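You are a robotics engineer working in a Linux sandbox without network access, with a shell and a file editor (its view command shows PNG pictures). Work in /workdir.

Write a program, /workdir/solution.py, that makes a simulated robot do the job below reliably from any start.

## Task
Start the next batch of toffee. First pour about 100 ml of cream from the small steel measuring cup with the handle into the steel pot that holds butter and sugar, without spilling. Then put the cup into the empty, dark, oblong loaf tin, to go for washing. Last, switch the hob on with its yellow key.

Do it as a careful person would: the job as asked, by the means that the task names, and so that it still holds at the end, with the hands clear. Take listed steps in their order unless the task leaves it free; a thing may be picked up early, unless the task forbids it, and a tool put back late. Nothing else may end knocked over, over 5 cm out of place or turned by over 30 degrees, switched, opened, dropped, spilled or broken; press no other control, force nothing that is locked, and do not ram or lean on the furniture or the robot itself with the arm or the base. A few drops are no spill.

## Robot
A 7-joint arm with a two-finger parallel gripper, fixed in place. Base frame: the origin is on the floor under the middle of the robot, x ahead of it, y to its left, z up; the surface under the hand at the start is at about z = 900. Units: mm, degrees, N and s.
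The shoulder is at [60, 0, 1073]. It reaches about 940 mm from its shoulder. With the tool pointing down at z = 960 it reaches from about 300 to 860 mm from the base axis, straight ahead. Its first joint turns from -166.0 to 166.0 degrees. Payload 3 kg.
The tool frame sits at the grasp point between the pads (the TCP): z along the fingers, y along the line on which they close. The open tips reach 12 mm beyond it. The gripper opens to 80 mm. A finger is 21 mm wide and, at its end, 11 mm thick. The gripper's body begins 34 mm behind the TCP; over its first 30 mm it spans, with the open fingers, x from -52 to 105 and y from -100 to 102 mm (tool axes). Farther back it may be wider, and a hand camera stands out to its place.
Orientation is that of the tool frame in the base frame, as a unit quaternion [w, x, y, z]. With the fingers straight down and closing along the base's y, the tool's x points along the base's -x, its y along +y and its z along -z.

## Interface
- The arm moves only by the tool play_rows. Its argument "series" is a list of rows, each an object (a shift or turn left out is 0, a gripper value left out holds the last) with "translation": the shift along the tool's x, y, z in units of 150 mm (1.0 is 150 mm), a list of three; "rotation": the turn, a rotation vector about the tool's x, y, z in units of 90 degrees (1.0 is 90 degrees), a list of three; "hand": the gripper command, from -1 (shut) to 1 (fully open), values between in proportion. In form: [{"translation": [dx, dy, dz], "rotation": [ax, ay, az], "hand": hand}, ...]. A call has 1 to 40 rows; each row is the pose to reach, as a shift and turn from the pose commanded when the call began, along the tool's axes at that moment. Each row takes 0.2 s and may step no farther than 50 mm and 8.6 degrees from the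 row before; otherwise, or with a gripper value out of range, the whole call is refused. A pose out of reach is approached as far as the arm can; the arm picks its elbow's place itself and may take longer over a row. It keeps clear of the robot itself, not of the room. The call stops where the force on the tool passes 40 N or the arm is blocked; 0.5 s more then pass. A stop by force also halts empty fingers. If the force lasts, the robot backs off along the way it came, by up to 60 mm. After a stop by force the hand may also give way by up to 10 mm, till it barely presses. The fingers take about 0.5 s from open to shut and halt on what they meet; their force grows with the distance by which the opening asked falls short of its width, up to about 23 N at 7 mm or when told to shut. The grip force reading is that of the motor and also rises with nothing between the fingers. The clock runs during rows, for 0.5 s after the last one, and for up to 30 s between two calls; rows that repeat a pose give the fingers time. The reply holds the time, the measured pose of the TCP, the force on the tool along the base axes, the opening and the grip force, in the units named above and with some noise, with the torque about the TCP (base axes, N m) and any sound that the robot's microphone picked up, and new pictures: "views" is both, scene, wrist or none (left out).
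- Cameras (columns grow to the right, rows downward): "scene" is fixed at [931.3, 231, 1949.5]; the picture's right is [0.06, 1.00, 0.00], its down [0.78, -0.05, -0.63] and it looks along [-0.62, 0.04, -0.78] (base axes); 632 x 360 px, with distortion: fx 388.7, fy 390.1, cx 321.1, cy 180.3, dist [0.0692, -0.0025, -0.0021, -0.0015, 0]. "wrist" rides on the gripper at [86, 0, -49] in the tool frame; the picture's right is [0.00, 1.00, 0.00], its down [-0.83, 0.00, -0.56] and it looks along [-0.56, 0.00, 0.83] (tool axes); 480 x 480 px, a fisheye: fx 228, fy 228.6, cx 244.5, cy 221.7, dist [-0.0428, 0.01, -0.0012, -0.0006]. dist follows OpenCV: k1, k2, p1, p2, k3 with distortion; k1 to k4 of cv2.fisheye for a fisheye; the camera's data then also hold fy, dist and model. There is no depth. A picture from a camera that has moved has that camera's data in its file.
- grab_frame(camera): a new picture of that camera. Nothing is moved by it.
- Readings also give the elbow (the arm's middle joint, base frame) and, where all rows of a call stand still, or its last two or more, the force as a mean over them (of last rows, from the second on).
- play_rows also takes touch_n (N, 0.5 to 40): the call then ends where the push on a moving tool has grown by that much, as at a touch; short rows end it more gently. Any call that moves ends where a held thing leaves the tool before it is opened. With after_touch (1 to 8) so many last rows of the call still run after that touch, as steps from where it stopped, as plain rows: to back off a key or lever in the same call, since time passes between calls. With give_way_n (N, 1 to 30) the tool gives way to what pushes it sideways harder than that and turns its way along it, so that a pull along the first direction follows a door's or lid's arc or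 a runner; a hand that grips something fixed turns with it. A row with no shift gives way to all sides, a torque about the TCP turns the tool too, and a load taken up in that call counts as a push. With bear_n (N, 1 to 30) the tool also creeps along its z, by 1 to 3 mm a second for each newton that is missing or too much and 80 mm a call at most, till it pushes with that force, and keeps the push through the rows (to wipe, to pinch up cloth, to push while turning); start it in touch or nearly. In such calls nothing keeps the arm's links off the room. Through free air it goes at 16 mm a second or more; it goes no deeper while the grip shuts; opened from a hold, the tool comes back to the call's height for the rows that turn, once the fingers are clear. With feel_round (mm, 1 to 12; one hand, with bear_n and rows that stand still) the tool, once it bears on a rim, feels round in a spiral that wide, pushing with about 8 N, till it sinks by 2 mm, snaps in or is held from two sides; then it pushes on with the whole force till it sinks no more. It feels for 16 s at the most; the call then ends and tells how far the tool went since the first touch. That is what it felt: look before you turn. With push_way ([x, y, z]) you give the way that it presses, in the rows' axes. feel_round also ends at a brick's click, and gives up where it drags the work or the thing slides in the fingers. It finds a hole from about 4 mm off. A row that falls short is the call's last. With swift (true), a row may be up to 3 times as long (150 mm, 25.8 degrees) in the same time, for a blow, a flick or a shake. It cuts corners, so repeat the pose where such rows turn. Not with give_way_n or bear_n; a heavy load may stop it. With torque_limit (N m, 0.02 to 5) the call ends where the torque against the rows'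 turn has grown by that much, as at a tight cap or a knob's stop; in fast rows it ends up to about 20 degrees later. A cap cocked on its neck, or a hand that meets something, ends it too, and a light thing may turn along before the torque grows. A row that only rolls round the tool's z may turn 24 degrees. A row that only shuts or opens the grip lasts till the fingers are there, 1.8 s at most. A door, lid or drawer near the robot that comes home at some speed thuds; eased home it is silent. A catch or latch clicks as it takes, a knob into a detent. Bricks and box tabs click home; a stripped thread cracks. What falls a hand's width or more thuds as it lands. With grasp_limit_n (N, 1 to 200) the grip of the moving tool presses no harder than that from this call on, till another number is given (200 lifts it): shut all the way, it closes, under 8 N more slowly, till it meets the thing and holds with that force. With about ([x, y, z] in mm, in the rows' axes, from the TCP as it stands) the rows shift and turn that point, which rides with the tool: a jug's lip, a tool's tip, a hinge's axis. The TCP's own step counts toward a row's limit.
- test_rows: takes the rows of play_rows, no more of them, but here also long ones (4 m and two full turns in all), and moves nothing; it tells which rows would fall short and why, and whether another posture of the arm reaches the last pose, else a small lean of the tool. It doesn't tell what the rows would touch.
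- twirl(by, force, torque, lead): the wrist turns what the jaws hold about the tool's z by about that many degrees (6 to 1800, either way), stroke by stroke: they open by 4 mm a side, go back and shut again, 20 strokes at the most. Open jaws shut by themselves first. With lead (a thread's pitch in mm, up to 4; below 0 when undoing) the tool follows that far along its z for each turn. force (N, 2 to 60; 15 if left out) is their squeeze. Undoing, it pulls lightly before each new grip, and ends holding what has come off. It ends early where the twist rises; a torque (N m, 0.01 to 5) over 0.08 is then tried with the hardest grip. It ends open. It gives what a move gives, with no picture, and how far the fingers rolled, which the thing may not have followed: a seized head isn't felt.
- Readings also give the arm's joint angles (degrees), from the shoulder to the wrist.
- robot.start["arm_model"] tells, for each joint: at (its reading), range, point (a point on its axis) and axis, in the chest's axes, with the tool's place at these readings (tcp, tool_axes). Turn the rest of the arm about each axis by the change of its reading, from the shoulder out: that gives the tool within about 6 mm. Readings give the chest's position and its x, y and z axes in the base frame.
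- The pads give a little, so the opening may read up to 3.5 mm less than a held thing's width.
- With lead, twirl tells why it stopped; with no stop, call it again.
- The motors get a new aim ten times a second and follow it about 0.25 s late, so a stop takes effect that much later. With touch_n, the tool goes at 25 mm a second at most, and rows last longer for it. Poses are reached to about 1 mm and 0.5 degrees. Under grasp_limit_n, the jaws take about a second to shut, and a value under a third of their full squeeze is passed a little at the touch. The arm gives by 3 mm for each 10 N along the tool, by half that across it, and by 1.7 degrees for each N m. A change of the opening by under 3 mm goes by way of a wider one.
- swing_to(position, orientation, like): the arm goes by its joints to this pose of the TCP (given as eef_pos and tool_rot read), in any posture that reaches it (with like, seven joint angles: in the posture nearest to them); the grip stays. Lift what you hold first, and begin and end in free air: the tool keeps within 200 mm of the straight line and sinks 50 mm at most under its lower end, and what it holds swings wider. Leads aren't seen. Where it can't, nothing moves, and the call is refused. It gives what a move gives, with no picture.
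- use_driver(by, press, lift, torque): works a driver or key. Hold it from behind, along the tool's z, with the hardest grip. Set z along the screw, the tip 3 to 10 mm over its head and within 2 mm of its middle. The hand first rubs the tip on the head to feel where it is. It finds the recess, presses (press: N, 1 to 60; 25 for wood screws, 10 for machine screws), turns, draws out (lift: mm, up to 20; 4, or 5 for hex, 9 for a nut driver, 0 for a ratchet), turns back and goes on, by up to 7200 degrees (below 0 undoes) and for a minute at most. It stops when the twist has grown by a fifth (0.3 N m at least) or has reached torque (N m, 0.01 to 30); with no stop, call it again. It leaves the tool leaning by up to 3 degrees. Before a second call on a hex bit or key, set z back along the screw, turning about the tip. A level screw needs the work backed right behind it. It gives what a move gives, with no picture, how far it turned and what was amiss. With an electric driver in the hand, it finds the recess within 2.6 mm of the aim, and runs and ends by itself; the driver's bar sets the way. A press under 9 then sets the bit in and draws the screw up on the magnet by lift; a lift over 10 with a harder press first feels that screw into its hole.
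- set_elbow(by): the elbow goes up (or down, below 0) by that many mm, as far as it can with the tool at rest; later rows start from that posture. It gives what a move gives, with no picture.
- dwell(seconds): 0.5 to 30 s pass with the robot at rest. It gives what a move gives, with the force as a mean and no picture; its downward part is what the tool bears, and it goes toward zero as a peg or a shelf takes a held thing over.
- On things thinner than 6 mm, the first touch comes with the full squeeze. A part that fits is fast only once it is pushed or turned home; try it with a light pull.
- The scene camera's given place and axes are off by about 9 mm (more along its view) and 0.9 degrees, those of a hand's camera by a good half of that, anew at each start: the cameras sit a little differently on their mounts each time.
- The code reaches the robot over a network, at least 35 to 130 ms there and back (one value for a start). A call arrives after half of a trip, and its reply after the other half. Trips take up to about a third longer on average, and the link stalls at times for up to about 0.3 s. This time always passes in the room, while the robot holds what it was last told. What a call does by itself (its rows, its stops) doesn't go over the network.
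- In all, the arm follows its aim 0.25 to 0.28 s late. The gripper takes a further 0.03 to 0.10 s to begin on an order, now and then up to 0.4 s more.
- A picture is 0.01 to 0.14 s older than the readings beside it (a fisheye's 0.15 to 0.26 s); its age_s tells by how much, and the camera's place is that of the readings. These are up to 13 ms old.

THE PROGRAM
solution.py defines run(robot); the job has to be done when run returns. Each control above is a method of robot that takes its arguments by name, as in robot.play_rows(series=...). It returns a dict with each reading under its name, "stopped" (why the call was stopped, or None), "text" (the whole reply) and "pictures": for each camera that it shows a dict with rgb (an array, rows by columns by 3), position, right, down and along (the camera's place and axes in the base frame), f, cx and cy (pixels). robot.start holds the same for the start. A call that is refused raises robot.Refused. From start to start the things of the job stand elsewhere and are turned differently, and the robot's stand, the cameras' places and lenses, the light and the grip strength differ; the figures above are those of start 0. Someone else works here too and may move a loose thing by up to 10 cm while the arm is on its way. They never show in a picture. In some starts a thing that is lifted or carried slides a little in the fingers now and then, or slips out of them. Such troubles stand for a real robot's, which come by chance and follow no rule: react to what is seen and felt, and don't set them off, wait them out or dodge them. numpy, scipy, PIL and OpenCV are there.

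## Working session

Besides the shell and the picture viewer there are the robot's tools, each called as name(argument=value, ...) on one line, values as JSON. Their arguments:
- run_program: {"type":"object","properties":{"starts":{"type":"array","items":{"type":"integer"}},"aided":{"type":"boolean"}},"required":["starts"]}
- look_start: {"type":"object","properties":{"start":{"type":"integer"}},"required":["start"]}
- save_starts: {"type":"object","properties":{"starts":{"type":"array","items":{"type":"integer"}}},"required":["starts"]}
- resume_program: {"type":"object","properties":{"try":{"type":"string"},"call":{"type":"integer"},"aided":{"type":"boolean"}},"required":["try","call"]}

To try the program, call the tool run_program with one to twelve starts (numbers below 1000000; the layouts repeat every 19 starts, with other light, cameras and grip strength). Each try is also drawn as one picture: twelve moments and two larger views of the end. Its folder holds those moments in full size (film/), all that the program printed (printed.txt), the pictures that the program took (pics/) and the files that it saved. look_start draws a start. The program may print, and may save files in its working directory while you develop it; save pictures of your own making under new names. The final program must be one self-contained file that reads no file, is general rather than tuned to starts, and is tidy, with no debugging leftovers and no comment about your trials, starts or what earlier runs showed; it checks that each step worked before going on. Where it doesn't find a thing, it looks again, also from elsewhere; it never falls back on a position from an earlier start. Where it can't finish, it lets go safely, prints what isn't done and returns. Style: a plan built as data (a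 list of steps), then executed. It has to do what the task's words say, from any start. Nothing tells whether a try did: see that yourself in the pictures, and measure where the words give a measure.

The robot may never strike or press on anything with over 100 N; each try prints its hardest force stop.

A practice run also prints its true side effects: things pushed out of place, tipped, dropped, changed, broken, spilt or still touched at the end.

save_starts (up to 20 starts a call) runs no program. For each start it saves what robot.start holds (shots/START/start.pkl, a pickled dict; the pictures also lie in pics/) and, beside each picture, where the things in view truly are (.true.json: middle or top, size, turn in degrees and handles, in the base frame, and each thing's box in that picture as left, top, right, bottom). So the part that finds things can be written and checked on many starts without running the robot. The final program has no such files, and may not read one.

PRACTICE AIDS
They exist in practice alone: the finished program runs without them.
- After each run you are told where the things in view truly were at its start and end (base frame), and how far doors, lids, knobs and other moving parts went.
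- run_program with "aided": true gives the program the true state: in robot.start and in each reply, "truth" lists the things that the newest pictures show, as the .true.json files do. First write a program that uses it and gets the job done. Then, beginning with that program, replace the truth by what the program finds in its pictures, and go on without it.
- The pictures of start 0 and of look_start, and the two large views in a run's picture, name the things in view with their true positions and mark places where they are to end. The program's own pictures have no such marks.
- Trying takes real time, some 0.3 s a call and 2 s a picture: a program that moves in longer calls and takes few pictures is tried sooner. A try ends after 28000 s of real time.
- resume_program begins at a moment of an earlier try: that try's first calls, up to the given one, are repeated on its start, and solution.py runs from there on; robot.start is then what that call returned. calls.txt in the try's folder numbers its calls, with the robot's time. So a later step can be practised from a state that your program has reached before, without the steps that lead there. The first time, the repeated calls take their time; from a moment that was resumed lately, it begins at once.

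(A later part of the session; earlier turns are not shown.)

```bash
cd /workdir && cat src/p4_job.py
```

```text
# ---------------------------------------------------------------- the job

# Places to look from: how far the hand stands short of a target, how far above it, and how far it leans outwards.
HIGH_VIEWS = ((20, 330, 0), (90, 300, 0), (170, 280, 0))
NEAR_VIEWS = ((10, 170, 0), (80, 170, 0), (160, 170, 0))
POT_VIEWS = ((110, 200, 0), (170, 190, 0), (230, 170, 0))
LADEN_VIEWS = ((-70, 210, 0), (0, 220, 18), (70, 230, 32), (130, 230, 36))
STRAIGHT_ON, FROM_ASIDE = (0, 30, -30, 100, -100, 150, -150), (65, -65, 125, -125)      # turns of the hand
REGRIP_COST = 30


def bowl_grasps():
    """Ways to take the cup, as a cost and three tool poses in its frame: above, beside and round the bowl.

    The bowl all but fills the open fingers, so they come down beside it and then run in from the side.
    """
    hand, found = hand_spheres(OPEN), []
    for yaw, pitch, side in itertools.product((130, -130, 155, -155, 180, 50, -50, 25, -25, 0), (0, 13, -13), (1, -1)):
        level = turn(Z, yaw) @ shift(z=-GRASP_DEPTH) @ DOWN
        poses = [level @ shift(x, 0, z) @ turn(Y, pitch) for x, z in ((-RUN_IN, -HOVER), (-side * RUN_IN, 0), (0, 0))]
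        way = along([shift(z=40) @ poses[1], *poses[1:]], np.linspace(0, 1, 12))
        spheres = np.concatenate([carried(T, hand) for T in way])
        if clearance(cup_body(), spheres[:, :3], spheres[:, 3]) > 4:
            found.append((abs(pitch) / 4 + (1 - side), poses))
    return found


class Job:
    """What is known of the things, and the steps of the job."""

    def __init__(self, robot):
        self.arm = Arm(robot)
        self.eyes = Eyes(robot)
        self.hob = self.pot = self.tin = None
        self.held = None                    # the cup's pose in the tool frame
        self.views = []                     # the latest pictures of the hand camera
        self.idle_hob = None                # a view of the hob before its key is pressed
        self.content = self.kept = None     # ml of cream in the cup, at first and now
        self.pressed = False

    # ------------------------------------------------------------ getting about and looking

    def obstacles(self):
        pot = self.hob @ shift(*POT_PLACE) if self.pot is None else self.pot
        found = furniture(self.hob) + pot_walls(pot)
        return found if self.tin is None else found + [tin_walls(self.tin)]

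    def outwards(self, thing):
        """The level direction from the shoulder to a thing."""
        return turn(Z, heading(thing[:3, 3] - self.arm.kinematics.shoulder))[:3, 0]

    def load(self):
        """The spheres that cover the hand and what it holds."""
        hand = hand_spheres(self.arm.opening)
        return hand if self.held is None else np.r_[hand, carried(self.held, cup_spheres())]

    def go(self, options):
        """Travels to the best option, high over whatever may stand on the bench."""
        loose = block(self.hob, (-135, 400), (150, 900), (-100, 25))
        speed = FREE if self.held is None else LADEN
        return self.arm.travel(options, self.obstacles(), self.load(), speed, loose)

    def view(self):
        """Takes a picture with the hand camera, and notes from it how a held cup sits in the fingers."""
        self.arm.play([self.arm.aim], views="wrist")
        picture, tool, opening = self.arm.reading["pictures"]["wrist"], self.arm.pose, self.arm.opening
        if self.held is not None:
            if opening < LEAST_HOLD:
                raise Dropped("the cup is not in the fingers")
            self.held = self.eyes.held_cup(self.eyes.view(picture, tool, opening), tool, self.held)
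        self.views = [*self.views[-7:], self.eyes.view(picture, tool, opening, self.held)]
        return self.views[-1]

    def look(self, target, stands, yaws):
        """Goes where the hand camera has a point before it and takes a picture."""
        outwards = heading(target - self.arm.kinematics.shoulder)
        upright = DOWN if self.held is None else levelled(DOWN, self.held)
        options = []
        for (rank, (short, above, lean)), yaw in itertools.product(enumerate(stands), yaws):
            if not lean or self.kept < np.interp(lean + 15, TILTS, HOLDS):
                pose = flat(*target, outwards + yaw) @ shift(-short, 0, above) @ turn(Y, -lean) @ upright
                options.append((2 * rank + abs(yaw) / 40, [pose], None))
        self.go(options)
        return self.view()

    def seek(self, name, spot, targets, stands):
        """Looks at one target after the other, from two sides if need be, until spot makes out the thing."""
        for yaws, target in itertools.product((STRAIGHT_ON, FROM_ASIDE), targets):
            with contextlib.suppress(NoWay):
                self.look(target, stands, yaws)
                pose = spot(self.views, self.hob)
                if pose is not None:
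                    return pose
        raise Trouble(f"the {name} is nowhere to be seen")

    def bench_spots(self):
        return list(apply(self.hob, [(60, y, -20) for y in (500, 700, 280)]))

    def find_hob(self):
        """The hob's rough pose: from where the hand is, by the scene camera, or by a sweep close to the robot."""
        hob = self.eyes.hob(self.view())
        if hob is None:
            hob = self.eyes.hob(self.eyes.scene())
        for azimuth in (30, 0, -30, 60):
            if hob is None:
                self.arm.move([turn(Z, azimuth) @ shift(400, 0, 1350) @ DOWN], FREE)
                hob = self.eyes.hob(self.view())
        if hob is None:
            raise Trouble("the hob is nowhere to be seen")
        self.hob = hob

    def find_pot(self):
        stands = POT_VIEWS if self.held is None else ((-40, 170, 0), (20, 170, 0), (80, 170, 0))
        self.pot = self.seek("pot", self.eyes.pot, [apply(self.hob, POT_PLACE)], stands)

    def find_tin(self):
        last_seen = [] if self.tin is None else [self.tin[:3, 3]]
        stands = HIGH_VIEWS if self.held is None else LADEN_VIEWS
        self.tin = self.seek("tin", self.eyes.tin, last_seen + self.bench_spots(), stands)

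    def notice_tin(self):
        """Takes note if the last view happens to show that the tin has been moved."""
        seen = self.eyes.tin(self.views, self.hob)
        if seen is not None and gap(seen, self.tin)[0] > 15:
            self.tin = seen

    def find_cup(self):
        """The cup's pose: found from high up, then made sure of from nearby."""
        self.view()
        rough = self.eyes.bowl(self.views, self.hob)
        if rough is None:
            rough = self.seek("cup", self.eyes.bowl, self.bench_spots(), HIGH_VIEWS)
        pose = self.seek("cup", self.eyes.cup, [rough[:3, 3], *self.bench_spots()], NEAR_VIEWS)
        self.notice_tin()
        return pose

    # ------------------------------------------------------------ the steps

    def survey(self):
        """Finds the hob, measures on it how the hand camera sits, and finds the pot and the tin."""
        self.arm.grip(OPEN)
        self.find_hob()
        views = []
        for stand, yaws in (((60, 320, 0), (0, 20, -20)), ((110, 180, 0), (45, 30)), ((110, 180, 0), (-45, -30))):
            views.append(self.look(self.hob[:3, 3], [stand], yaws))
            hob = self.eyes.calibrate(views, self.hob)
            if hob is None:
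                raise Trouble("the hob is not where it seemed to be")
            self.hob = hob
        self.find_pot()
        self.find_tin()

    def pick_up(self):
        """Takes the cup round its bowl, in the way that will let it go into the tin best."""
        self.arm.grip(OPEN)
        for _ in range(3):
            cup, options = self.find_cup(), []
            for cost, poses in bowl_grasps():
                places = self.places_in_tin(np.linalg.inv(poses[-1]))
                options.append((cost + min([place[0] for place in places], default=REGRIP_COST), cup @ poses, poses))
            _, beside, grasp = self.go(options)
            cup = self.eyes.again(BOWL, self.view(), cup, 8)
            if cup is not None:
                break
        else:
            raise Trouble("the cup does not stay where it is seen")
        beside = cup @ beside
        self.arm.move([shift(z=HOVER) @ beside, shift(z=50) @ beside], FINE)
        if self.arm.glide([beside], FINE, touch_n=3):
            raise Trouble("the fingers met something beside the cup")
        if self.arm.glide([cup @ grasp], CREEP, touch_n=6):
            self.arm.move([beside], CREEP)
            raise Trouble("the fingers did not get round the cup")
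        self.arm.grip(0)
        self.held = np.linalg.inv(grasp)
        self.view()
        if abs((grasp @ self.held)[:2, 3]).max() > 10:
            self.release()
            raise Trouble("the fingers are off the cup's middle")
        self.arm.move([shift(z=110) @ self.arm.aim], FINE)

    def pouring_pose(self, yaw, short, tilt):
        """The tool's pose with the cup tipped away from the hand camera, its lip over the pot."""
        upright = levelled(DOWN, self.held)
        lip = apply(upright @ self.held, (0, 0, 0)) + CUP_RADIUS * X
        T = turn(Z, yaw) @ turn(Y, tilt) @ shift(*-lip) @ upright
        load = carried(T, self.load())
        x, y, _ = self.pot[:3, 3] - short * self.outwards(self.pot) - 10 * turn(Z, yaw)[:3, 0]
        return shift(x, y, POT_Z + OVER_RIM - min(load[:, 2] - load[:, 3])) @ T

    def go_over_pot(self):
        """Brings the cup over the pot and makes sure that the pot is there. Returns the way to pour."""
        for _ in range(3):
            way = self.go([(short / 10, [self.pouring_pose(yaw, short, t) for t in range(0, 81, 16)], (yaw, short))
                           for yaw in range(0, 360, 30) for short in (5, 30, 50)])
            if self.eyes.again(POT, self.view(), self.pot, 15) is not None:
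                return way
            self.find_pot()
        raise Trouble("the pot is not seen under the cup")

    def weigh_cream(self):
        return (self.arm.rest(WEIGH_TIME) - CUP_WEIGHT) / CREAM_WEIGHT

    def pour(self):
        """Tips the cup over the pot in stages until the portion has left it.

        What is left in the cup after a stage is told by its weight and by what it can hold at its tilt.
        """
        if self.held is None:
            self.pick_up()
        way = self.go_over_pot()

        def tip(start, end, speed):
            self.arm.move([self.pouring_pose(*way, t) for t in np.linspace(start, end, 6)], speed)
            self.arm.rest(2)

        tip(0, 0, FINE)
        if self.content is None:
            self.content = self.kept = (self.weigh_cream() + self.weigh_cream()) / 2
        if self.content < LEAST_PORTION:
            raise Hopeless(f"the cup holds only about {self.content:.0f} ml")
        keep, tilt, extra = self.content - PORTION, 0.0, 0.0
        for short in (8, 0, 0, 0):
            if self.kept < keep + 4 or tilt > TILTS[-1] - 3:
                break
            tip(tilt, max(tilt + 2, np.interp(keep - extra, HOLDS[::-1], TILTS[::-1]) - short), (50, 6))
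            weighed = self.weigh_cream()
            self.view()
            tilt = tilt_of(self.arm.pose @ self.held)
            holds = min(self.kept, np.interp(tilt, TILTS, HOLDS))
            extra = (weighed - holds) / 3
            self.kept = holds + extra
        tip(tilt, 0, (70, 15))
        print(f"poured about {self.content - self.kept:.0f} ml of the {self.content:.0f} ml in the cup")
        if self.content - self.kept < LEAST_PORTION:
            raise Trouble("too little cream has left the cup")

    def places_in_tin(self, held):
        """Ways to stand the cup in the tin, as a cost and two tool poses: above the tin and in it.

        Where the tin is far, the hand leans towards the robot and may have to let go a little above the floor.
        """
        outwards, walls, found = self.outwards(self.tin), [tin_walls(self.tin)], []
        axis, grasp, shape = np.cross(outwards, Z), np.linalg.inv(held), cup_spheres()
        load = np.r_[shape, carried(grasp, hand_spheres(OPEN))]
        for end, x, skew in itertools.product((0, 180), (-25, -50), (0, 12, -12)):
            level = self.tin @ turn(Z, end) @ shift(x) @ turn(Z, skew)
            for lean, drop in itertools.product(range(0, 31, 5), (0, 7, 14)):
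                cup = shift(*-18 * np.sin(np.radians(lean)) * outwards) @ leaned(level, axis, lean)
                cup[2, 3] += TIN_FLOOR_Z + drop - carried(cup, shape)[:, 2].min()
                poses = [shift(z=110) @ leaned(cup, axis, lean / 3) @ grasp, cup @ grasp]
                if all(map(self.arm.kinematics.in_reach, poses)):
                    spheres = carried(cup, load)
                    free = clearance(walls, spheres[:, :3], spheres[:, 3])
                    if free > LEAST_CLEARANCE:
                        found.append((lean / 2.5 + drop + 2 * max(0, 5 - free) + abs(skew) / 20, poses))
                        if not drop and free > 4:
                            break
        return found

    def put_in_tin(self):
        """Stands the cup on the tin's floor, lets go, and looks whether it is there."""
        if self.held is None and self.cup_is_in_tin():
            return
        for _ in range(6):
            if self.held is None:
                self.pick_up()
            planned_for = self.held
            try:
                above, place = self.go([(cost, [above, shift(z=4) @ place], (above, place))
                                        for cost, (above, place) in self.places_in_tin(self.held)])
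            except NoWay:
                self.set_aside()
                continue
            seen = self.eyes.again(TIN, self.view(), self.tin, 8)
            if seen is None:
                self.find_tin()
                continue
            correction, self.tin = seen @ np.linalg.inv(self.tin), seen
            if max(gap(planned_for, self.held)) < 4:
                break
        else:
            raise Trouble("the cup cannot be brought over the tin")
        self.set_down(correction @ above, correction @ place)
        if not self.cup_is_in_tin():
            raise Trouble("the cup is not seen in the tin")

    def cup_is_in_tin(self):
        for yaws in (STRAIGHT_ON, FROM_ASIDE):
            with contextlib.suppress(NoWay):
                view = self.look(self.tin[:3, 3], NEAR_VIEWS, yaws)
                self.notice_tin()
                if self.eyes.cup_in_tin(view, self.tin):
                    return True
        return False

    def set_aside(self):
        """Stands the cup on a roomy spot of the bench, where it can be taken in another way."""
        options = []
        for x, y in itertools.product((-40, 20, 80), range(200, 601, 50)):
            spot = apply(self.hob, (x, y, BENCH_Z + CUP_HEIGHT - HOB_Z))
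            room = clearance(self.obstacles()[1:], spot[None], 0)
            for yaw in range(0, 360, 60) if room > 70 else ():
                T = flat(*spot, yaw) @ np.linalg.inv(self.held)
                options.append((max(0, 140 - room) / 3, [shift(z=110) @ T, shift(z=6) @ T], (shift(z=110) @ T, T)))
        self.set_down(*self.go(options))

    def set_down(self, above, place):
        """Lowers the cup until it touches and lets go of it."""
        self.arm.move([above], FINE)
        self.arm.glide([place, shift(z=-3) @ place], (20, 5), touch_n=2.5)
        if self.arm.pose[2, 3] > place[2, 3] + 25:
            raise Trouble("the cup met something on its way down")
        self.release()
        self.arm.move([above], FINE)

    def release(self):
        """Opens the fingers and draws them off the cup."""
        self.arm.grip(OPEN)
        self.held = None
        self.arm.move([self.arm.aim @ shift(z=-32)], CREEP)

    def pressing_poses(self):
        """Shut fingers on the yellow key, leaning away from the pot, whose handle hangs over it."""
        key = apply(self.hob, KEY)
        corners = np.array([(x, y, 12) for x in (-9, 9) for y in (-9, 9)], float)
        poses = []
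        for side, lean, roll in itertools.product((0, -20, 20), (32, 40), (0, -25, 25)):
            T = turn(Z, heading(self.hob[:3, 0]) + side) @ turn(Y, -lean) @ turn(Z, roll) @ DOWN
            tips = apply(T, corners)
            middle = np.average(tips, 0, np.exp((tips[:, 2].min() - tips[:, 2]) / 1.5))
            poses.append((abs(roll) / 30 + lean / 10, shift(*key - (*middle[:2], tips[:, 2].min())) @ T))
        return poses

    def hob_is_on(self):
        """Looks at the hob's keys and display. It is on if the figure has changed since the key was pressed."""
        self.hob = self.seek("hob", lambda views, hob: self.eyes.again(HOB, views[-1], hob, 60),
                             [self.hob[:3, 3]], NEAR_VIEWS[1:])
        if not self.pressed:
            self.idle_hob = self.views[-1]
        return self.pressed and self.eyes.display_changed(self.idle_hob, self.views[-1], self.hob)

    def switch_on(self):
        """Presses the yellow key, and again, harder, only if the display has not changed."""
        self.arm.grip(0)
        forces = [6, 10, 15]
        while not self.hob_is_on():
            if not forces:
                raise Trouble("the key does not answer")
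            press = self.go([(cost, [shift(z=60) @ T, shift(z=25) @ T], T) for cost, T in self.pressing_poses()])
            self.arm.move([shift(z=8) @ press], FINE)
            self.pressed = True
            self.arm.glide([shift(z=-6) @ press], (5, 5), touch_n=forces.pop(0))
            self.arm.move([shift(z=60) @ press], FINE)

    # ------------------------------------------------------------ when a step goes wrong

    def recover(self):
        """Gets the hand clear of things, with the cup level if it is still held."""
        if self.held is not None and self.arm.opening < LEAST_HOLD:
            self.held = None
        self.arm.aim = self.arm.pose
        if self.arm.aim[2, 3] < POT_Z + 100:
            self.arm.glide([shift(z=60) @ self.arm.aim], FINE)
        if self.held is not None:
            self.arm.glide([levelled(self.arm.aim, self.held)], FINE)

    def attempt(self, name, step):
        """Runs a step, again if it goes wrong. Returns whether it is done."""
        for again in range(ATTEMPTS):
            try:
                if again:
                    self.recover()
                step(self)
                return True
            except (Trouble, self.arm.robot.Refused) as trouble:
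                print(f"could not {name}: {trouble}")
                if isinstance(trouble, Dropped):
                    self.held = None
                if isinstance(trouble, Hopeless):
                    break
        return False

    def let_go(self):
        """Leaves the cup standing on the bench if it is still held."""
        self.recover()
        if self.held is not None:
            self.set_aside()


PLAN = [
    ("find the hob, the pot and the tin", Job.survey),
    ("pick up the cup", Job.pick_up),
    ("pour the cream into the pot", Job.pour),
    ("put the cup into the tin", Job.put_in_tin),
    ("switch the hob on", Job.switch_on),
]


def run(robot):
    job = Job(robot)
    for number, (name, step) in enumerate(PLAN):
        if not job.attempt(name, step):
            job.attempt("let go safely", Job.let_go)
            print("not done:", "; ".join(name for name, _ in PLAN[number:]))
            return
    print("all steps done")
```

run_program(starts=[26,28,29,31,32,33,34,36,37], aided=true)

```text
start 26: the program ran to its end; ended at 313 s after 68 calls; force stops 0; side effects: none; picture: runs/017_start26/film.png
truly, at the start (base frame, mm): measuring cup middle [393.0, 473.0, 926.0], turned 156.0 degrees; steel pot middle [690.0, 325.0, 1040.0], turned -83.0 degrees; loaf tin middle [166.0, 661.0, 935.0], turned -159.0 degrees; hob power key middle [636.0, 123.0, 964.0], slid to -0.0 (shut 0.0, open 2.0)
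truly, at the end (base frame, mm): measuring cup middle [156.0, 654.0, 930.0], turned -146.0 degrees; steel pot middle [690.0, 325.0, 1040.0], turned -83.0 degrees; loaf tin middle [166.0, 661.0, 935.0], turned -159.0 degrees; hob power key middle [636.0, 123.0, 964.0], slid to -0.0 (shut 0.0, open 2.0); hob minus key middle [575.0, 184.0, 964.0], slid to -0.0 (shut 0.0, open 2.0); hob plus key middle [602.0, 157.0, 964.0], slid to -0.0 (shut 0.0, open 2.0); butter piece middle [616.0, 317.0, 1066.0], turned -135.0 degrees; butter piece middle [684.0, 262.0, 1059.0], turned -123.0 degrees; butter piece middle [685.0, 336.0, 1058.0], turned -121.0 degrees; butter piece middle [731.0, 301.0, 1063.0], turned -117.0 degrees; induction hob middle [666.0, 301.0, 932.0], turned -45.0 degrees; butter piece middle [672.0, 386.0, 1043.0], turned -131.0 degrees; butter piece middle [734.0, 360.0, 1042.0], turned -125.0 degrees; bench scale power key middle [749.0, 29.0, 939.0], slid to -0.0 (shut 0.0, open 2.0)
truly, parts that move: hob power key slides from 0 (shut) to 2 (open) mm: -0 at the start, -0 to 1.5 on the way, -0 at the end; hob minus key slides from 0 (shut) to 2 (open) mm: -0 at the start, -0 to -0 on the way, -0 at the end; hob plus key slides from 0 (shut) to 2 (open) mm: -0 at the start, -0 to -0 on the way, -0 at the end; bench scale power key slides from 0 (shut) to 2 (open) mm: -0 at the start, -0 to -0 on the way, -0 at the end; calculator zero key slides from 0 (shut) to 2 (open) mm: -0 at the start, -0 to -0 on the way, -0 at the end; calculator clear key slides from 0 (shut) to 2 (open) mm: -0 at the start, -0 to -0 on the way, -0 at the end; calculator two key slides from 0 (shut) to 2 (open) mm: -0 at the start, -0 to -0 on the way, -0 at the end; cloth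 drawer slides from 0 (shut) to 400 (open) mm: 0 at the start, 0 to 0 on the way, 0 at the end
poured about 97 ml of the 126 ml in the cup
cal (0.3,-0.1,0) pot 1.77(-2.8,1.3,-2) tin 1.66(0.1,0.4,-0) cup (0.6,0.6,1) tin 1.14 B 1.99(0.4,0.7,1) [0.38 2,-0 1/0] [0.42 7,0 8/8] P 0.91(-3.7,3.2,-2) [0.54 7,0 53/53] [0.52 7,0 60/61]
[0.40 10,1 20/19] T 1.28(-0.8,-0.7,-0) [0.42 10,0 20/18] T 1.40(-0.7,-0.6,-0) tin 1.56(-0.2,-0.4,-0) in 2.31 tilt 0 H 2.68(0.2,-0.1,0) H 2.68(0.3,-0.2,0) lcd 0.83
all steps done

start 28: the program ran to its end; ended at 317 s after 66 calls; force stops 0; side effects: none; picture: runs/017_start28/film.png
truly, at the start (base frame, mm): measuring cup middle [490.0, 75.0, 926.0], turned 49.0 degrees; steel pot middle [718.0, -209.0, 1040.0], turned -128.0 degrees; loaf tin middle [667.0, 487.0, 935.0], turned -17.0 degrees; hob power key middle [537.0, -313.0, 964.0], slid to -0.0 (shut 0.0, open 2.0)
truly, at the end (base frame, mm): measuring cup middle [651.0, 487.0, 930.0], turned 173.0 degrees; steel pot middle [718.0, -209.0, 1040.0], turned -128.0 degrees; loaf tin middle [667.0, 487.0, 935.0], turned -17.0 degrees; hob power key middle [537.0, -313.0, 964.0], slid to -0.0 (shut 0.0, open 2.0); hob minus key middle [537.0, -227.0, 964.0], slid to -0.0 (shut 0.0, open 2.0); hob plus key middle [537.0, -265.0, 964.0], slid to -0.0 (shut 0.0, open 2.0); butter piece middle [660.0, -162.0, 1066.0], turned -180.0 degrees; butter piece middle [669.0, -249.0, 1059.0], turned -168.0 degrees; butter piece middle [722.0, -197.0, 1058.0], turned -166.0 degrees; butter piece middle [730.0, -255.0, 1063.0], turned -162.0 degrees; induction hob middle [684.0, -209.0, 932.0], turned -90.0 degrees; butter piece middle [773.0, -215.0, 1042.0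], turned -170.0 degrees; bench scale power key middle [550.0, -459.0, 939.0], slid to -0.0 (shut 0.0, open 2.0)
truly, parts that move: hob power key slides from 0 (shut) to 2 (open) mm: -0 at the start, -0 to 1.4 on the way, -0 at the end; hob minus key slides from 0 (shut) to 2 (open) mm: -0 at the start, -0 to -0 on the way, -0 at the end; hob plus key slides from 0 (shut) to 2 (open) mm: -0 at the start, -0 to -0 on the way, -0 at the end; bench scale power key slides from 0 (shut) to 2 (open) mm: -0 at the start, -0 to -0 on the way, -0 at the end; cloth drawer slides from 0 (shut) to 400 (open) mm: 0 at the start, 0 to 0 on the way, 0 at the end; thermometer power key slides from 0 (shut) to 2 (open) mm: -0 at the start, -0 to -0 on the way, -0 at the end; bench scale tare key slides from 0 (shut) to 2 (open) mm: -0 at the start, -0 to -0 on the way, -0 at the end
poured about 99 ml of the 120 ml in the cup
cal (0.1,-0.4,-0) pot 1.79(-1.6,2.3,-2) tin 1.57(8.1,-1.3,0) bowl 1.55 cup (0.8,-1.1,1) tin 1.40(2.5,7.0,-0) B 2.08(-0.0,-1.2,1) [0.42 -1,-0 1/0] [0.55 -0,-1 0/1] P 1.11(0.7,-0.4,-2) [0.46 0,-1 57/58] [0.43 0,-1 65/66]
[0.42 1,-0 6/6] T 1.54None [0.50 1,0 18/17] tin 1.74(-0.1,-0.2,0) [0.39 0,0 7/7] T 1.50(0.4,0.6,0) tin 1.60(0.3,-0.9,-0) in 2.32 tilt 0 H 2.67(0.3,-0.4,-0) H 2.68(0.1,-0.2,-0) lcd 0.80
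all steps done

start 29: the program ran to its end; ended at 297 s after 63 calls; force stops 0; side effects: none; picture: runs/017_start29/film.png
truly, at the start (base frame, mm): measuring cup middle [361.0, 308.0, 926.0], turned 173.0 degrees; steel pot middle [518.0, -209.0, 1040.0], turned -128.0 degrees; loaf tin middle [626.0, 387.0, 935.0], turned 40.0 degrees; hob power key middle [337.0, -313.0, 964.0], slid to -0.0 (shut 0.0, open 2.0); recipe sheet middle [619.0, -114.0, 1488.0]; calculator zero key middle [749.0, -120.0, 1365.0], slid to -0.0 (shut 0.0, open 2.0); calculator equals key middle [735.0, -142.0, 1365.0], slid to -0.0 (shut 0.0, open 2.0); calculator plus key middle [720.0, -165.0, 1365.0], slid to -0.0 (shut 0.0, open 2.0); spice scale tare key middle [702.0, -195.0, 1351.0], slid to -0.0 (shut 0.0, open 2.0); calculator one key middle [786.0, -111.0, 1366.0], slid to -0.0 (shut 0.0, open 2.0); calculator two key middle [772.0, -134.0, 1366.0], slid to -0.0 (shut 0.0, open 2.0); calculator three key middle [758.0, -157.0, 1366.0], slid to -0.0 (shut 0.0, open 2.0); calculator minus key middle [743.0, -180.0, 1366.0], slid to -0.0 (shut 0.0, open 2.0); flat spice scale middle [778.0, -145.0, 1342.0], turned -90.0 degrees; butter piece middle [460.0, -162.0, 1066.0], turned 180.0 degrees; calculator four key middle [809.0, -125.0, 1367.0], slid to -0.0 (shut 0.0, open 2.0)
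truly, at the end (base frame, mm): measuring cup middle [634.0, 403.0, 930.0], turned 51.0 degrees; steel pot middle [518.0, -209.0, 1040.0], turned -128.0 degrees; loaf tin middle [626.0, 387.0, 935.0], turned 40.0 degrees; hob power key middle [337.0, -313.0, 964.0], slid to -0.0 (shut 0.0, open 2.0); hob minus key middle [337.0, -227.0, 964.0], slid to -0.0 (shut 0.0, open 2.0); butter piece middle [460.0, -162.0, 1066.0], turned 180.0 degrees; hob plus key middle [337.0, -265.0, 964.0], slid to -0.0 (shut 0.0, open 2.0); butter piece middle [469.0, -249.0, 1059.0], turned -168.0 degrees; butter piece middle [522.0, -197.0, 1058.0], turned -166.0 degrees; muscovado sugar brick middle [518.0, -170.0, 996.0], turned 180.0 degrees; butter piece middle [530.0, -255.0, 1063.0], turned -162.0 degrees; butter piece middle [548.0, -153.0, 1043.0], turned -176.0 degrees; induction hob middle [484.0, -209.0, 932.0], turned -90.0 degrees; muscovado sugar brick middle [518.0, -247.0, 996.0], turned 180.0 degrees; butter piece middle [573.0, -215.0, 1042.0], turned -170.0 degrees; bench scale power key middle [349.0, -459.0, 939.0], slid to -0.0 (shut 0.0, open 2.0)
truly, parts that move: hob power key slides from 0 (shut) to 2 (open) mm: -0 at the start, -0 to 1.4 on the way, -0 at the end; calculator zero key slides from 0 (shut) to 2 (open) mm: -0 at the start, -0 to -0 on the way, -0 at the end; calculator equals key slides from 0 (shut) to 2 (open) mm: -0 at the start, -0 to -0 on the way, -0 at the end; calculator plus key slides from 0 (shut) to 2 (open) mm: -0 at the start, -0 to -0 on the way, -0 at the end; spice scale tare key slides from 0 (shut) to 2 (open) mm: -0 at the start, -0 to -0 on the way, -0 at the end; calculator one key slides from 0 (shut) to 2 (open) mm: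 -0 at the start, -0 to -0 on the way, -0 at the end; calculator two key slides from 0 (shut) to 2 (open) mm: -0 at the start, -0 to -0 on the way, -0 at the end; calculator three key slides from 0 (shut) to 2 (open) mm: -0 at the start, -0 to -0 on the way, -0 at the end
poured about 98 ml of the 128 ml in the cup
cal (0.6,0.2,0) pot 1.78(-2.3,2.6,0) tin 1.79(-0.4,-0.2,-0) cup (-0.1,-0.1,1) tin 1.68(0.9,-0.6,-0) B 2.10(-0.5,-0.7,1) [0.53 -0,-1 1/0] [0.58 -1,-1 1/1] P 1.05(0.3,2.6,0) [0.51 -1,-1 51/52] [0.52 -1,-2 60/60]
[0.52 -1,-1 0/0] T 1.52(-1.2,-2.4,0) tin 1.75(0.7,-1.5,-0) in 2.29 tilt 0 H 2.61(0.6,-0.1,0) H 2.60(1.1,0.1,0) lcd 0.77
all steps done

start 31: the program ran to its end; ended at 294 s after 63 calls; force stops 0; side effects: none; picture: runs/017_start31/film.png
truly, at the start (base frame, mm): measuring cup middle [374.0, -248.0, 926.0], turned -13.0 degrees; steel pot middle [618.0, -509.0, 1040.0], turned -128.0 degrees; loaf tin middle [702.0, 161.0, 935.0], turned -154.0 degrees; hob power key middle [437.0, -613.0, 964.0], slid to -0.0 (shut 0.0, open 2.0); recipe sheet middle [719.0, -414.0, 1488.0]
truly, at the end (base frame, mm): steel pot middle [618.0, -509.0, 1040.0], turned -128.0 degrees; loaf tin middle [702.0, 161.0, 935.0], turned -154.0 degrees; hob power key middle [437.0, -613.0, 964.0], slid to -0.0 (shut 0.0, open 2.0); hob minus key middle [437.0, -527.0, 964.0], slid to -0.0 (shut 0.0, open 2.0); hob plus key middle [437.0, -565.0, 964.0], slid to -0.0 (shut 0.0, open 2.0); butter piece middle [560.0, -462.0, 1066.0], turned 180.0 degrees; butter piece middle [569.0, -549.0, 1059.0], turned -168.0 degrees; butter piece middle [622.0, -497.0, 1058.0], turned -166.0 degrees; butter piece middle [630.0, -555.0, 1063.0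], turned -162.0 degrees; muscovado sugar brick middle [618.0, -547.0, 996.0], turned -180.0 degrees; induction hob middle [584.0, -509.0, 932.0], turned -90.0 degrees; butter piece middle [648.0, -453.0, 1043.0], turned -176.0 degrees; butter piece middle [673.0, -515.0, 1042.0], turned -170.0 degrees; bench scale power key middle [450.0, -759.0, 939.0], slid to -0.0 (shut 0.0, open 2.0)
truly, parts that move: hob power key slides from 0 (shut) to 2 (open) mm: -0 at the start, -0 to 1.4 on the way, -0 at the end; hob minus key slides from 0 (shut) to 2 (open) mm: -0 at the start, -0 to -0 on the way, -0 at the end; hob plus key slides from 0 (shut) to 2 (open) mm: -0 at the start, -0 to -0 on the way, -0 at the end; bench scale power key slides from 0 (shut) to 2 (open) mm: -0 at the start, -0 to -0 on the way, -0 at the end; spice scale tare key slides from 0 (shut) to 2 (open) mm: -0 at the start, -0 to -0 on the way, -0 at the end; calculator plus key slides from 0 (shut) to 2 (open) mm: -0 at the start, -0 to -0 on the way, -0 at the end; calculator minus key slides from 0 (shut) to 2 (open) mm: -0 at the start, -0 to -0 on the way, -0 at the end; cloth drawer slides from 0 (shut) to 400 (open) mm: 0 at the start, 0 to 0 on the way, 0 at the end
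poured about 99 ml of the 124 ml in the cup
cal (0.2,0.4,0) pot 1.71(-2.0,1.0,0) tin 1.76(0.6,0.2,-0) cup (2.1,-0.7,-1) tin 1.20 B 1.68(0.2,-1.2,-1) [0.41 1,-0 1/0] [0.56 0,-1 1/1] P 0.92(3.8,-2.7,0) [0.49 1,-1 53/54] [0.47 1,-1 61/62]
[0.51 2,-1 1/0] T 1.26(-0.4,-1.2,-0) tin 1.75(-1.1,0.2,-0) in 2.37 tilt 0 H 2.64(0.3,0.3,0) H 2.67(0.5,0.4,0) lcd 0.79
all steps done

start 32: the program ran to its end; ended at 299 s after 61 calls; force stops 0; side effects: none; picture: runs/017_start32/film.png
truly, at the start (base frame, mm): measuring cup middle [481.0, 525.0, 926.0], turned -111.0 degrees; steel pot middle [691.0, 325.0, 1040.0], turned -83.0 degrees; loaf tin middle [308.0, 757.0, 935.0], turned 44.0 degrees; hob power key middle [636.0, 123.0, 964.0], slid to -0.0 (shut 0.0, open 2.0); butter piece middle [616.0, 317.0, 1066.0], turned -135.0 degrees; butter piece middle [684.0, 262.0, 1059.0], turned -123.0 degrees; recipe sheet middle [695.0, 463.0, 1488.0]; hob minus key middle [575.0, 184.0, 964.0], slid to -0.0 (shut 0.0, open 2.0); butter piece middle [685.0, 336.0, 1058.0], turned -121.0 degrees; hob plus key middle [602.0, 157.0, 964.0], slid to -0.0 (shut 0.0, open 2.0); butter piece middle [732.0, 301.0, 1063.0], turned -117.0 degrees
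truly, at the end (base frame, mm): measuring cup middle [303.0, 752.0, 930.0], turned 39.0 degrees; steel pot middle [691.0, 325.0, 1040.0], turned -83.0 degrees; loaf tin middle [308.0, 757.0, 935.0], turned 44.0 degrees; hob power key middle [636.0, 123.0, 964.0], slid to -0.0 (shut 0.0, open 2.0); hob minus key middle [575.0, 184.0, 964.0], slid to -0.0 (shut 0.0, open 2.0); hob plus key middle [602.0, 157.0, 964.0], slid to -0.0 (shut 0.0, open 2.0); butter piece middle [616.0, 317.0, 1066.0], turned -135.0 degrees; butter piece middle [684.0, 262.0, 1059.0], turned -123.0 degrees; butter piece middle [685.0, 336.0, 1058.0], turned -121.0 degrees; butter piece middle [732.0, 301.0, 1063.0], turned -117.0 degrees; induction hob middle [666.0, 301.0, 932.0], turned -45.0 degrees; butter piece middle [672.0, 386.0, 1043.0], turned -131.0 degrees; butter piece middle [734.0, 360.0, 1042.0], turned -125.0 degrees; bench scale power key middle [749.0, 29.0, 939.0], slid to -0.0 (shut 0.0, open 2.0)
truly, parts that move: hob power key slides from 0 (shut) to 2 (open) mm: -0 at the start, -0 to 1.3 on the way, -0 at the end; hob minus key slides from 0 (shut) to 2 (open) mm: -0 at the start, -0 to -0 on the way, -0 at the end; hob plus key slides from 0 (shut) to 2 (open) mm: -0 at the start, -0 to -0 on the way, -0 at the end; bench scale power key slides from 0 (shut) to 2 (open) mm: -0 at the start, -0 to -0 on the way, -0 at the end; spice scale tare key slides from 0 (shut) to 2 (open) mm: -0 at the start, -0 to -0 on the way, -0 at the end; calculator plus key slides from 0 (shut) to 2 (open) mm: -0 at the start, -0 to -0 on the way, -0 at the end; calculator equals key slides from 0 (shut) to 2 (open) mm: -0 at the start, -0 to -0 on the way, -0 at the end; calculator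 minus key slides from 0 (shut) to 2 (open) mm: -0 at the start, -0 to -0 on the way, -0 at the end
poured about 97 ml of the 126 ml in the cup
cal (-0.4,1.3,-0) pot 1.72(-2.0,1.3,-0) tin 1.67(-0.5,-0.5,-0) cup (1.2,0.2,-0) tin 1.68(0.2,-0.6,-0) B 1.88(0.4,-1.9,-0) [0.48 1,-0 1/0] [0.55 1,-1 0/1] P 1.19(-1.7,0.1,-0) [0.51 1,-1 53/54] [0.53 1,-1 60/61]
[0.49 1,-1 6/7] T 1.52(-1.8,-1.1,-0) tin 1.77(0.4,0.8,-0) in 2.22 tilt 0 H 2.68(-0.5,1.2,0) H 2.66(-0.1,1.4,-0) lcd 0.77
all steps done

start 33: the program ran to its end; ended at 301 s after 64 calls; force stops 0; side effects: none; picture: runs/017_start33/film.png
truly, at the start (base frame, mm): measuring cup middle [353.0, 360.0, 926.0], turned 172.0 degrees; steel pot middle [690.0, 325.0, 1040.0], turned -83.0 degrees; loaf tin middle [327.0, 694.0, 935.0], turned -134.0 degrees; hob power key middle [636.0, 123.0, 964.0], slid to -0.0 (shut 0.0, open 2.0)
truly, at the end (base frame, mm): measuring cup middle [327.0, 681.0, 930.0], turned 32.0 degrees; steel pot middle [690.0, 325.0, 1040.0], turned -83.0 degrees; loaf tin middle [327.0, 694.0, 935.0], turned -134.0 degrees; hob power key middle [636.0, 123.0, 964.0], slid to -0.0 (shut 0.0, open 2.0); hob minus key middle [575.0, 184.0, 964.0], slid to -0.0 (shut 0.0, open 2.0); hob plus key middle [602.0, 157.0, 964.0], slid to -0.0 (shut 0.0, open 2.0); butter piece middle [616.0, 317.0, 1066.0], turned -135.0 degrees; butter piece middle [684.0, 262.0, 1059.0], turned -123.0 degrees; butter piece middle [685.0, 336.0, 1058.0], turned -121.0 degrees; butter piece middle [731.0, 301.0, 1063.0], turned -117.0 degrees; induction hob middle [666.0, 301.0, 932.0], turned -45.0 degrees; butter piece middle [734.0, 360.0, 1042.0], turned -125.0 degrees; bench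 scale power key middle [749.0, 29.0, 939.0], slid to -0.0 (shut 0.0, open 2.0)
truly, parts that move: hob power key slides from 0 (shut) to 2 (open) mm: -0 at the start, -0 to 1.4 on the way, -0 at the end; hob minus key slides from 0 (shut) to 2 (open) mm: -0 at the start, -0 to -0 on the way, -0 at the end; hob plus key slides from 0 (shut) to 2 (open) mm: -0 at the start, -0 to -0 on the way, -0 at the end; bench scale power key slides from 0 (shut) to 2 (open) mm: -0 at the start, -0 to -0 on the way, -0 at the end; bench scale tare key slides from 0 (shut) to 2 (open) mm: -0 at the start, -0 to -0 on the way, -0 at the end; calculator zero key slides from 0 (shut) to 2 (open) mm: -0 at the start, -0 to -0 on the way, -0 at the end; calculator clear key slides from 0 (shut) to 2 (open) mm: -0 at the start, -0 to -0 on the way, -0 at the end; calculator two key slides from 0 (shut) to 2 (open) mm: -0 at the start, -0 to -0 on the way, -0 at the end
poured about 96 ml of the 131 ml in the cup
cal (0.4,-0.1,0) pot 1.76(-1.7,2.4,-2) tin 1.81(-0.5,-0.6,0) cup (0.5,0.3,1) tin 1.60(1.2,-1.3,0) B 2.00(2.0,-1.2,1) [0.42 3,0 1/0] [0.50 4,0 0/1] P 1.10(-0.1,-0.2,-2) [0.50 3,0 51/52] [0.52 3,0 58/58]
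[0.60 3,-0 0/0] T 1.54(-0.3,1.0,0) tin 1.63(-0.7,0.4,0) in 2.28 tilt 0 H 2.67(0.4,-0.1,0) H 2.67(0.2,-0.3,0) lcd 0.79
all steps done

start 34: the program ran to its end; ended at 301 s after 64 calls; force stops 0; side effects: none; picture: runs/017_start34/film.png
truly, at the start (base frame, mm): measuring cup middle [524.0, 491.0, 926.0], turned 29.0 degrees; steel pot middle [691.0, 325.0, 1040.0], turned -83.0 degrees; loaf tin middle [246.0, 631.0, 935.0], turned -86.0 degrees
truly, at the end (base frame, mm): measuring cup middle [244.0, 621.0, 930.0], turned 96.0 degrees; steel pot middle [691.0, 325.0, 1040.0], turned -83.0 degrees; loaf tin middle [246.0, 631.0, 935.0], turned -86.0 degrees; hob power key middle [636.0, 123.0, 964.0], slid to -0.0 (shut 0.0, open 2.0); hob minus key middle [575.0, 184.0, 964.0], slid to -0.0 (shut 0.0, open 2.0); hob plus key middle [602.0, 157.0, 964.0], slid to -0.0 (shut 0.0, open 2.0); butter piece middle [616.0, 317.0, 1066.0], turned -135.0 degrees; butter piece middle [684.0, 262.0, 1059.0], turned -123.0 degrees; butter piece middle [685.0, 336.0, 1058.0], turned -121.0 degrees; butter piece middle [732.0, 301.0, 1063.0], turned -117.0 degrees; induction hob middle [666.0, 301.0, 932.0], turned -45.0 degrees; butter piece middle [734.0, 360.0, 1042.0], turned -125.0 degrees; bench scale power key middle [749.0, 29.0, 939.0], slid to -0.0 (shut 0.0, open 2.0)
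truly, parts that move: hob minus key slides from 0 (shut) to 2 (open) mm: -0 at the start, -0 to -0 on the way, -0 at the end; hob plus key slides from 0 (shut) to 2 (open) mm: -0 at the start, -0 to -0 on the way, -0 at the end; hob power key slides from 0 (shut) to 2 (open) mm: -0 at the start, -0 to 1.4 on the way, -0 at the end; bench scale power key slides from 0 (shut) to 2 (open) mm: -0 at the start, -0 to -0 on the way, -0 at the end; bench scale tare key slides from 0 (shut) to 2 (open) mm: -0 at the start, -0 to -0 on the way, -0 at the end; calculator plus key slides from 0 (shut) to 2 (open) mm: -0 at the start, -0 to -0 on the way, -0 at the end; calculator equals key slides from 0 (shut) to 2 (open) mm: -0 at the start, -0 to -0 on the way, -0 at the end; calculator minus key slides from 0 (shut) to 2 (open) mm: -0 at the start, -0 to -0 on the way, -0 at the end
poured about 98 ml of the 125 ml in the cup
cal (-0.0,0.3,0) pot 1.74(-2.7,1.4,-2) tin 1.78(-0.0,0.7,0) cup (2.8,-0.8,0) tin 1.27(1.1,2.0,3) B 2.14(2.1,-2.5,0) [0.44 -0,-1 0/0] [0.53 -1,0 1/0] P 1.21(0.4,0.6,-2) [0.53 -1,0 54/54] [0.53 -1,0 61/61]
[0.48 -2,-2 2/2] T 1.43(-0.7,1.8,0) tin 1.79(-0.1,1.3,-0) in 2.33 tilt 0 H 2.67(0.3,0.4,0) H 2.65(0.4,-0.1,0) lcd 0.78
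all steps done

start 36: the program ran to its end; ended at 291 s after 61 calls; force stops 0; side effects: none; picture: runs/017_start36/film.png
truly, at the start (base frame, mm): measuring cup middle [441.0, 701.0, 926.0], turned 78.0 degrees; steel pot middle [655.0, 431.0, 1040.0], turned -83.0 degrees; loaf tin middle [24.0, 769.0, 935.0], turned 20.0 degrees; hob power key middle [601.0, 229.0, 964.0], slid to -0.0 (shut 0.0, open 2.0)
truly, at the end (base frame, mm): measuring cup middle [36.0, 778.0, 930.0], turned 23.0 degrees; steel pot middle [655.0, 431.0, 1040.0], turned -83.0 degrees; loaf tin middle [24.0, 769.0, 935.0], turned 20.0 degrees; hob power key middle [601.0, 229.0, 964.0], slid to -0.0 (shut 0.0, open 2.0); hob minus key middle [540.0, 290.0, 964.0], slid to -0.0 (shut 0.0, open 2.0); hob plus key middle [567.0, 263.0, 964.0], slid to -0.0 (shut 0.0, open 2.0); butter piece middle [581.0, 423.0, 1066.0], turned -135.0 degrees; butter piece middle [649.0, 442.0, 1058.0], turned -121.0 degrees; butter piece middle [696.0, 407.0, 1063.0], turned -117.0 degrees; induction hob middle [631.0, 407.0, 932.0], turned -45.0 degrees; butter piece middle [698.0, 466.0, 1042.0], turned -125.0 degrees; bench scale power key middle [713.0, 135.0, 939.0], slid to -0.0 (shut 0.0, open 2.0); bench scale middle [835.0, 159.0, 939.0], turned -45.0 degrees
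truly, parts that move: hob power key slides from 0 (shut) to 2 (open) mm: -0 at the start, -0 to 1.4 on the way, -0 at the end; hob minus key slides from 0 (shut) to 2 (open) mm: -0 at the start, -0 to -0 on the way, -0 at the end; hob plus key slides from 0 (shut) to 2 (open) mm: -0 at the start, -0 to -0 on the way, -0 at the end; bench scale power key slides from 0 (shut) to 2 (open) mm: -0 at the start, -0 to -0 on the way, -0 at the end; bench scale tare key slides from 0 (shut) to 2 (open) mm: -0 at the start, -0 to -0 on the way, -0 at the end; thermometer power key slides from 0 (shut) to 2 (open) mm: -0 at the start, -0 to -0 on the way, -0 at the end; cloth drawer slides from 0 (shut) to 400 (open) mm: 0 at the start, 0 to 0 on the way, 0 at the end
poured about 98 ml of the 124 ml in the cup
cal (-0.3,0.7,-0) pot 1.67(-0.2,0.2,-2) tin 1.71(-1.0,0.3,0) cup (0.9,1.1,-1) tin 0.87 B 1.79(-0.6,0.7,-1) [0.48 0,1 1/0] [0.43 -2,5 3/3] P 1.02(1.0,0.6,-2) [0.41 0,2 53/53] [0.45 2,-0 61/62]
[0.47 2,1 4/3] T 1.45(-2.6,0.4,0) tin 1.74(-1.0,0.5,0) in 2.26 tilt 0 H 2.68(-0.4,0.8,-0) H 2.67(-0.2,0.7,-0) lcd 0.79
all steps done

start 37: the program ran to its end; ended at 304 s after 64 calls; force stops 0; side effects: none; picture: runs/017_start37/film.png
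truly, at the start (base frame, mm): measuring cup middle [309.0, 375.0, 926.0], turned 40.0 degrees; steel pot middle [620.0, 325.0, 1040.0], turned -83.0 degrees; loaf tin middle [50.0, 590.0, 935.0], turned 47.0 degrees; hob power key middle [565.0, 123.0, 964.0], slid to -0.0 (shut 0.0, open 2.0); recipe sheet middle [624.0, 463.0, 1488.0]; butter piece middle [546.0, 317.0, 1066.0], turned -135.0 degrees; butter piece middle [613.0, 262.0, 1059.0], turned -123.0 degrees; pin magnet middle [562.0, 512.0, 1608.0], turned 36.0 degrees; butter piece middle [614.0, 336.0, 1058.0], turned -121.0 degrees; hob minus key middle [505.0, 184.0, 964.0], slid to -0.0 (shut 0.0, open 2.0)
truly, at the end (base frame, mm): measuring cup middle [38.0, 577.0, 930.0], turned -132.0 degrees; steel pot middle [620.0, 325.0, 1040.0], turned -83.0 degrees; loaf tin middle [50.0, 591.0, 935.0], turned 47.0 degrees; hob power key middle [565.0, 123.0, 964.0], slid to -0.0 (shut 0.0, open 2.0); hob minus key middle [505.0, 184.0, 964.0], slid to -0.0 (shut 0.0, open 2.0); hob plus key middle [531.0, 157.0, 964.0], slid to -0.0 (shut 0.0, open 2.0); butter piece middle [546.0, 317.0, 1066.0], turned -135.0 degrees; butter piece middle [613.0, 262.0, 1059.0], turned -123.0 degrees; butter piece middle [614.0, 336.0, 1058.0], turned -121.0 degrees; butter piece middle [661.0, 301.0, 1063.0], turned -117.0 degrees; induction hob middle [596.0, 301.0, 932.0], turned -45.0 degrees; butter piece middle [601.0, 386.0, 1043.0], turned -131.0 degrees; butter piece middle [663.0, 360.0, 1042.0], turned -125.0 degrees; bench scale power key middle [678.0, 29.0, 939.0], slid to -0.0 (shut 0.0, open 2.0); bench scale middle [799.0, 53.0, 939.0], turned -45.0 degrees
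truly, parts that move: hob power key slides from 0 (shut) to 2 (open) mm: -0 at the start, -0 to 1.3 on the way, -0 at the end; hob minus key slides from 0 (shut) to 2 (open) mm: -0 at the start, -0 to -0 on the way, -0 at the end; hob plus key slides from 0 (shut) to 2 (open) mm: -0 at the start, -0 to -0 on the way, -0 at the end; bench scale power key slides from 0 (shut) to 2 (open) mm: -0 at the start, -0 to -0 on the way, -0 at the end; bench scale tare key slides from 0 (shut) to 2 (open) mm: -0 at the start, -0 to -0 on the way, -0 at the end; calculator zero key slides from 0 (shut) to 2 (open) mm: -0 at the start, -0 to -0 on the way, -0 at the end; calculator three key slides from 0 (shut) to 2 (open) mm: -0 at the start, -0 to -0 on the way, -0 at the end; calculator clear key slides from 0 (shut) to 2 (open) mm: -0 at the start, -0 to -0 on the way, -0 at the end
poured about 98 ml of the 124 ml in the cup
cal (-0.1,0.5,0) pot 1.76(-2.2,1.4,-2) tin 1.70(0.4,0.3,1) cup (2.4,-0.0,-1) tin 1.61(1.0,-0.7,1) B 1.80(-0.1,0.0,-1) [0.49 1,0 1/0] [0.54 2,0 1/1] P 1.17(0.6,-1.1,-2) [0.53 2,0 54/54] [0.50 1,1 61/62]
[0.60 1,0 1/1] T 1.36(1.9,-1.5,0) tin 1.62(0.8,-0.2,0) in 2.34 tilt 0 H 2.66(-0.2,0.4,0) H 2.66(-0.0,0.4,0) lcd 0.76
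all steps done
```

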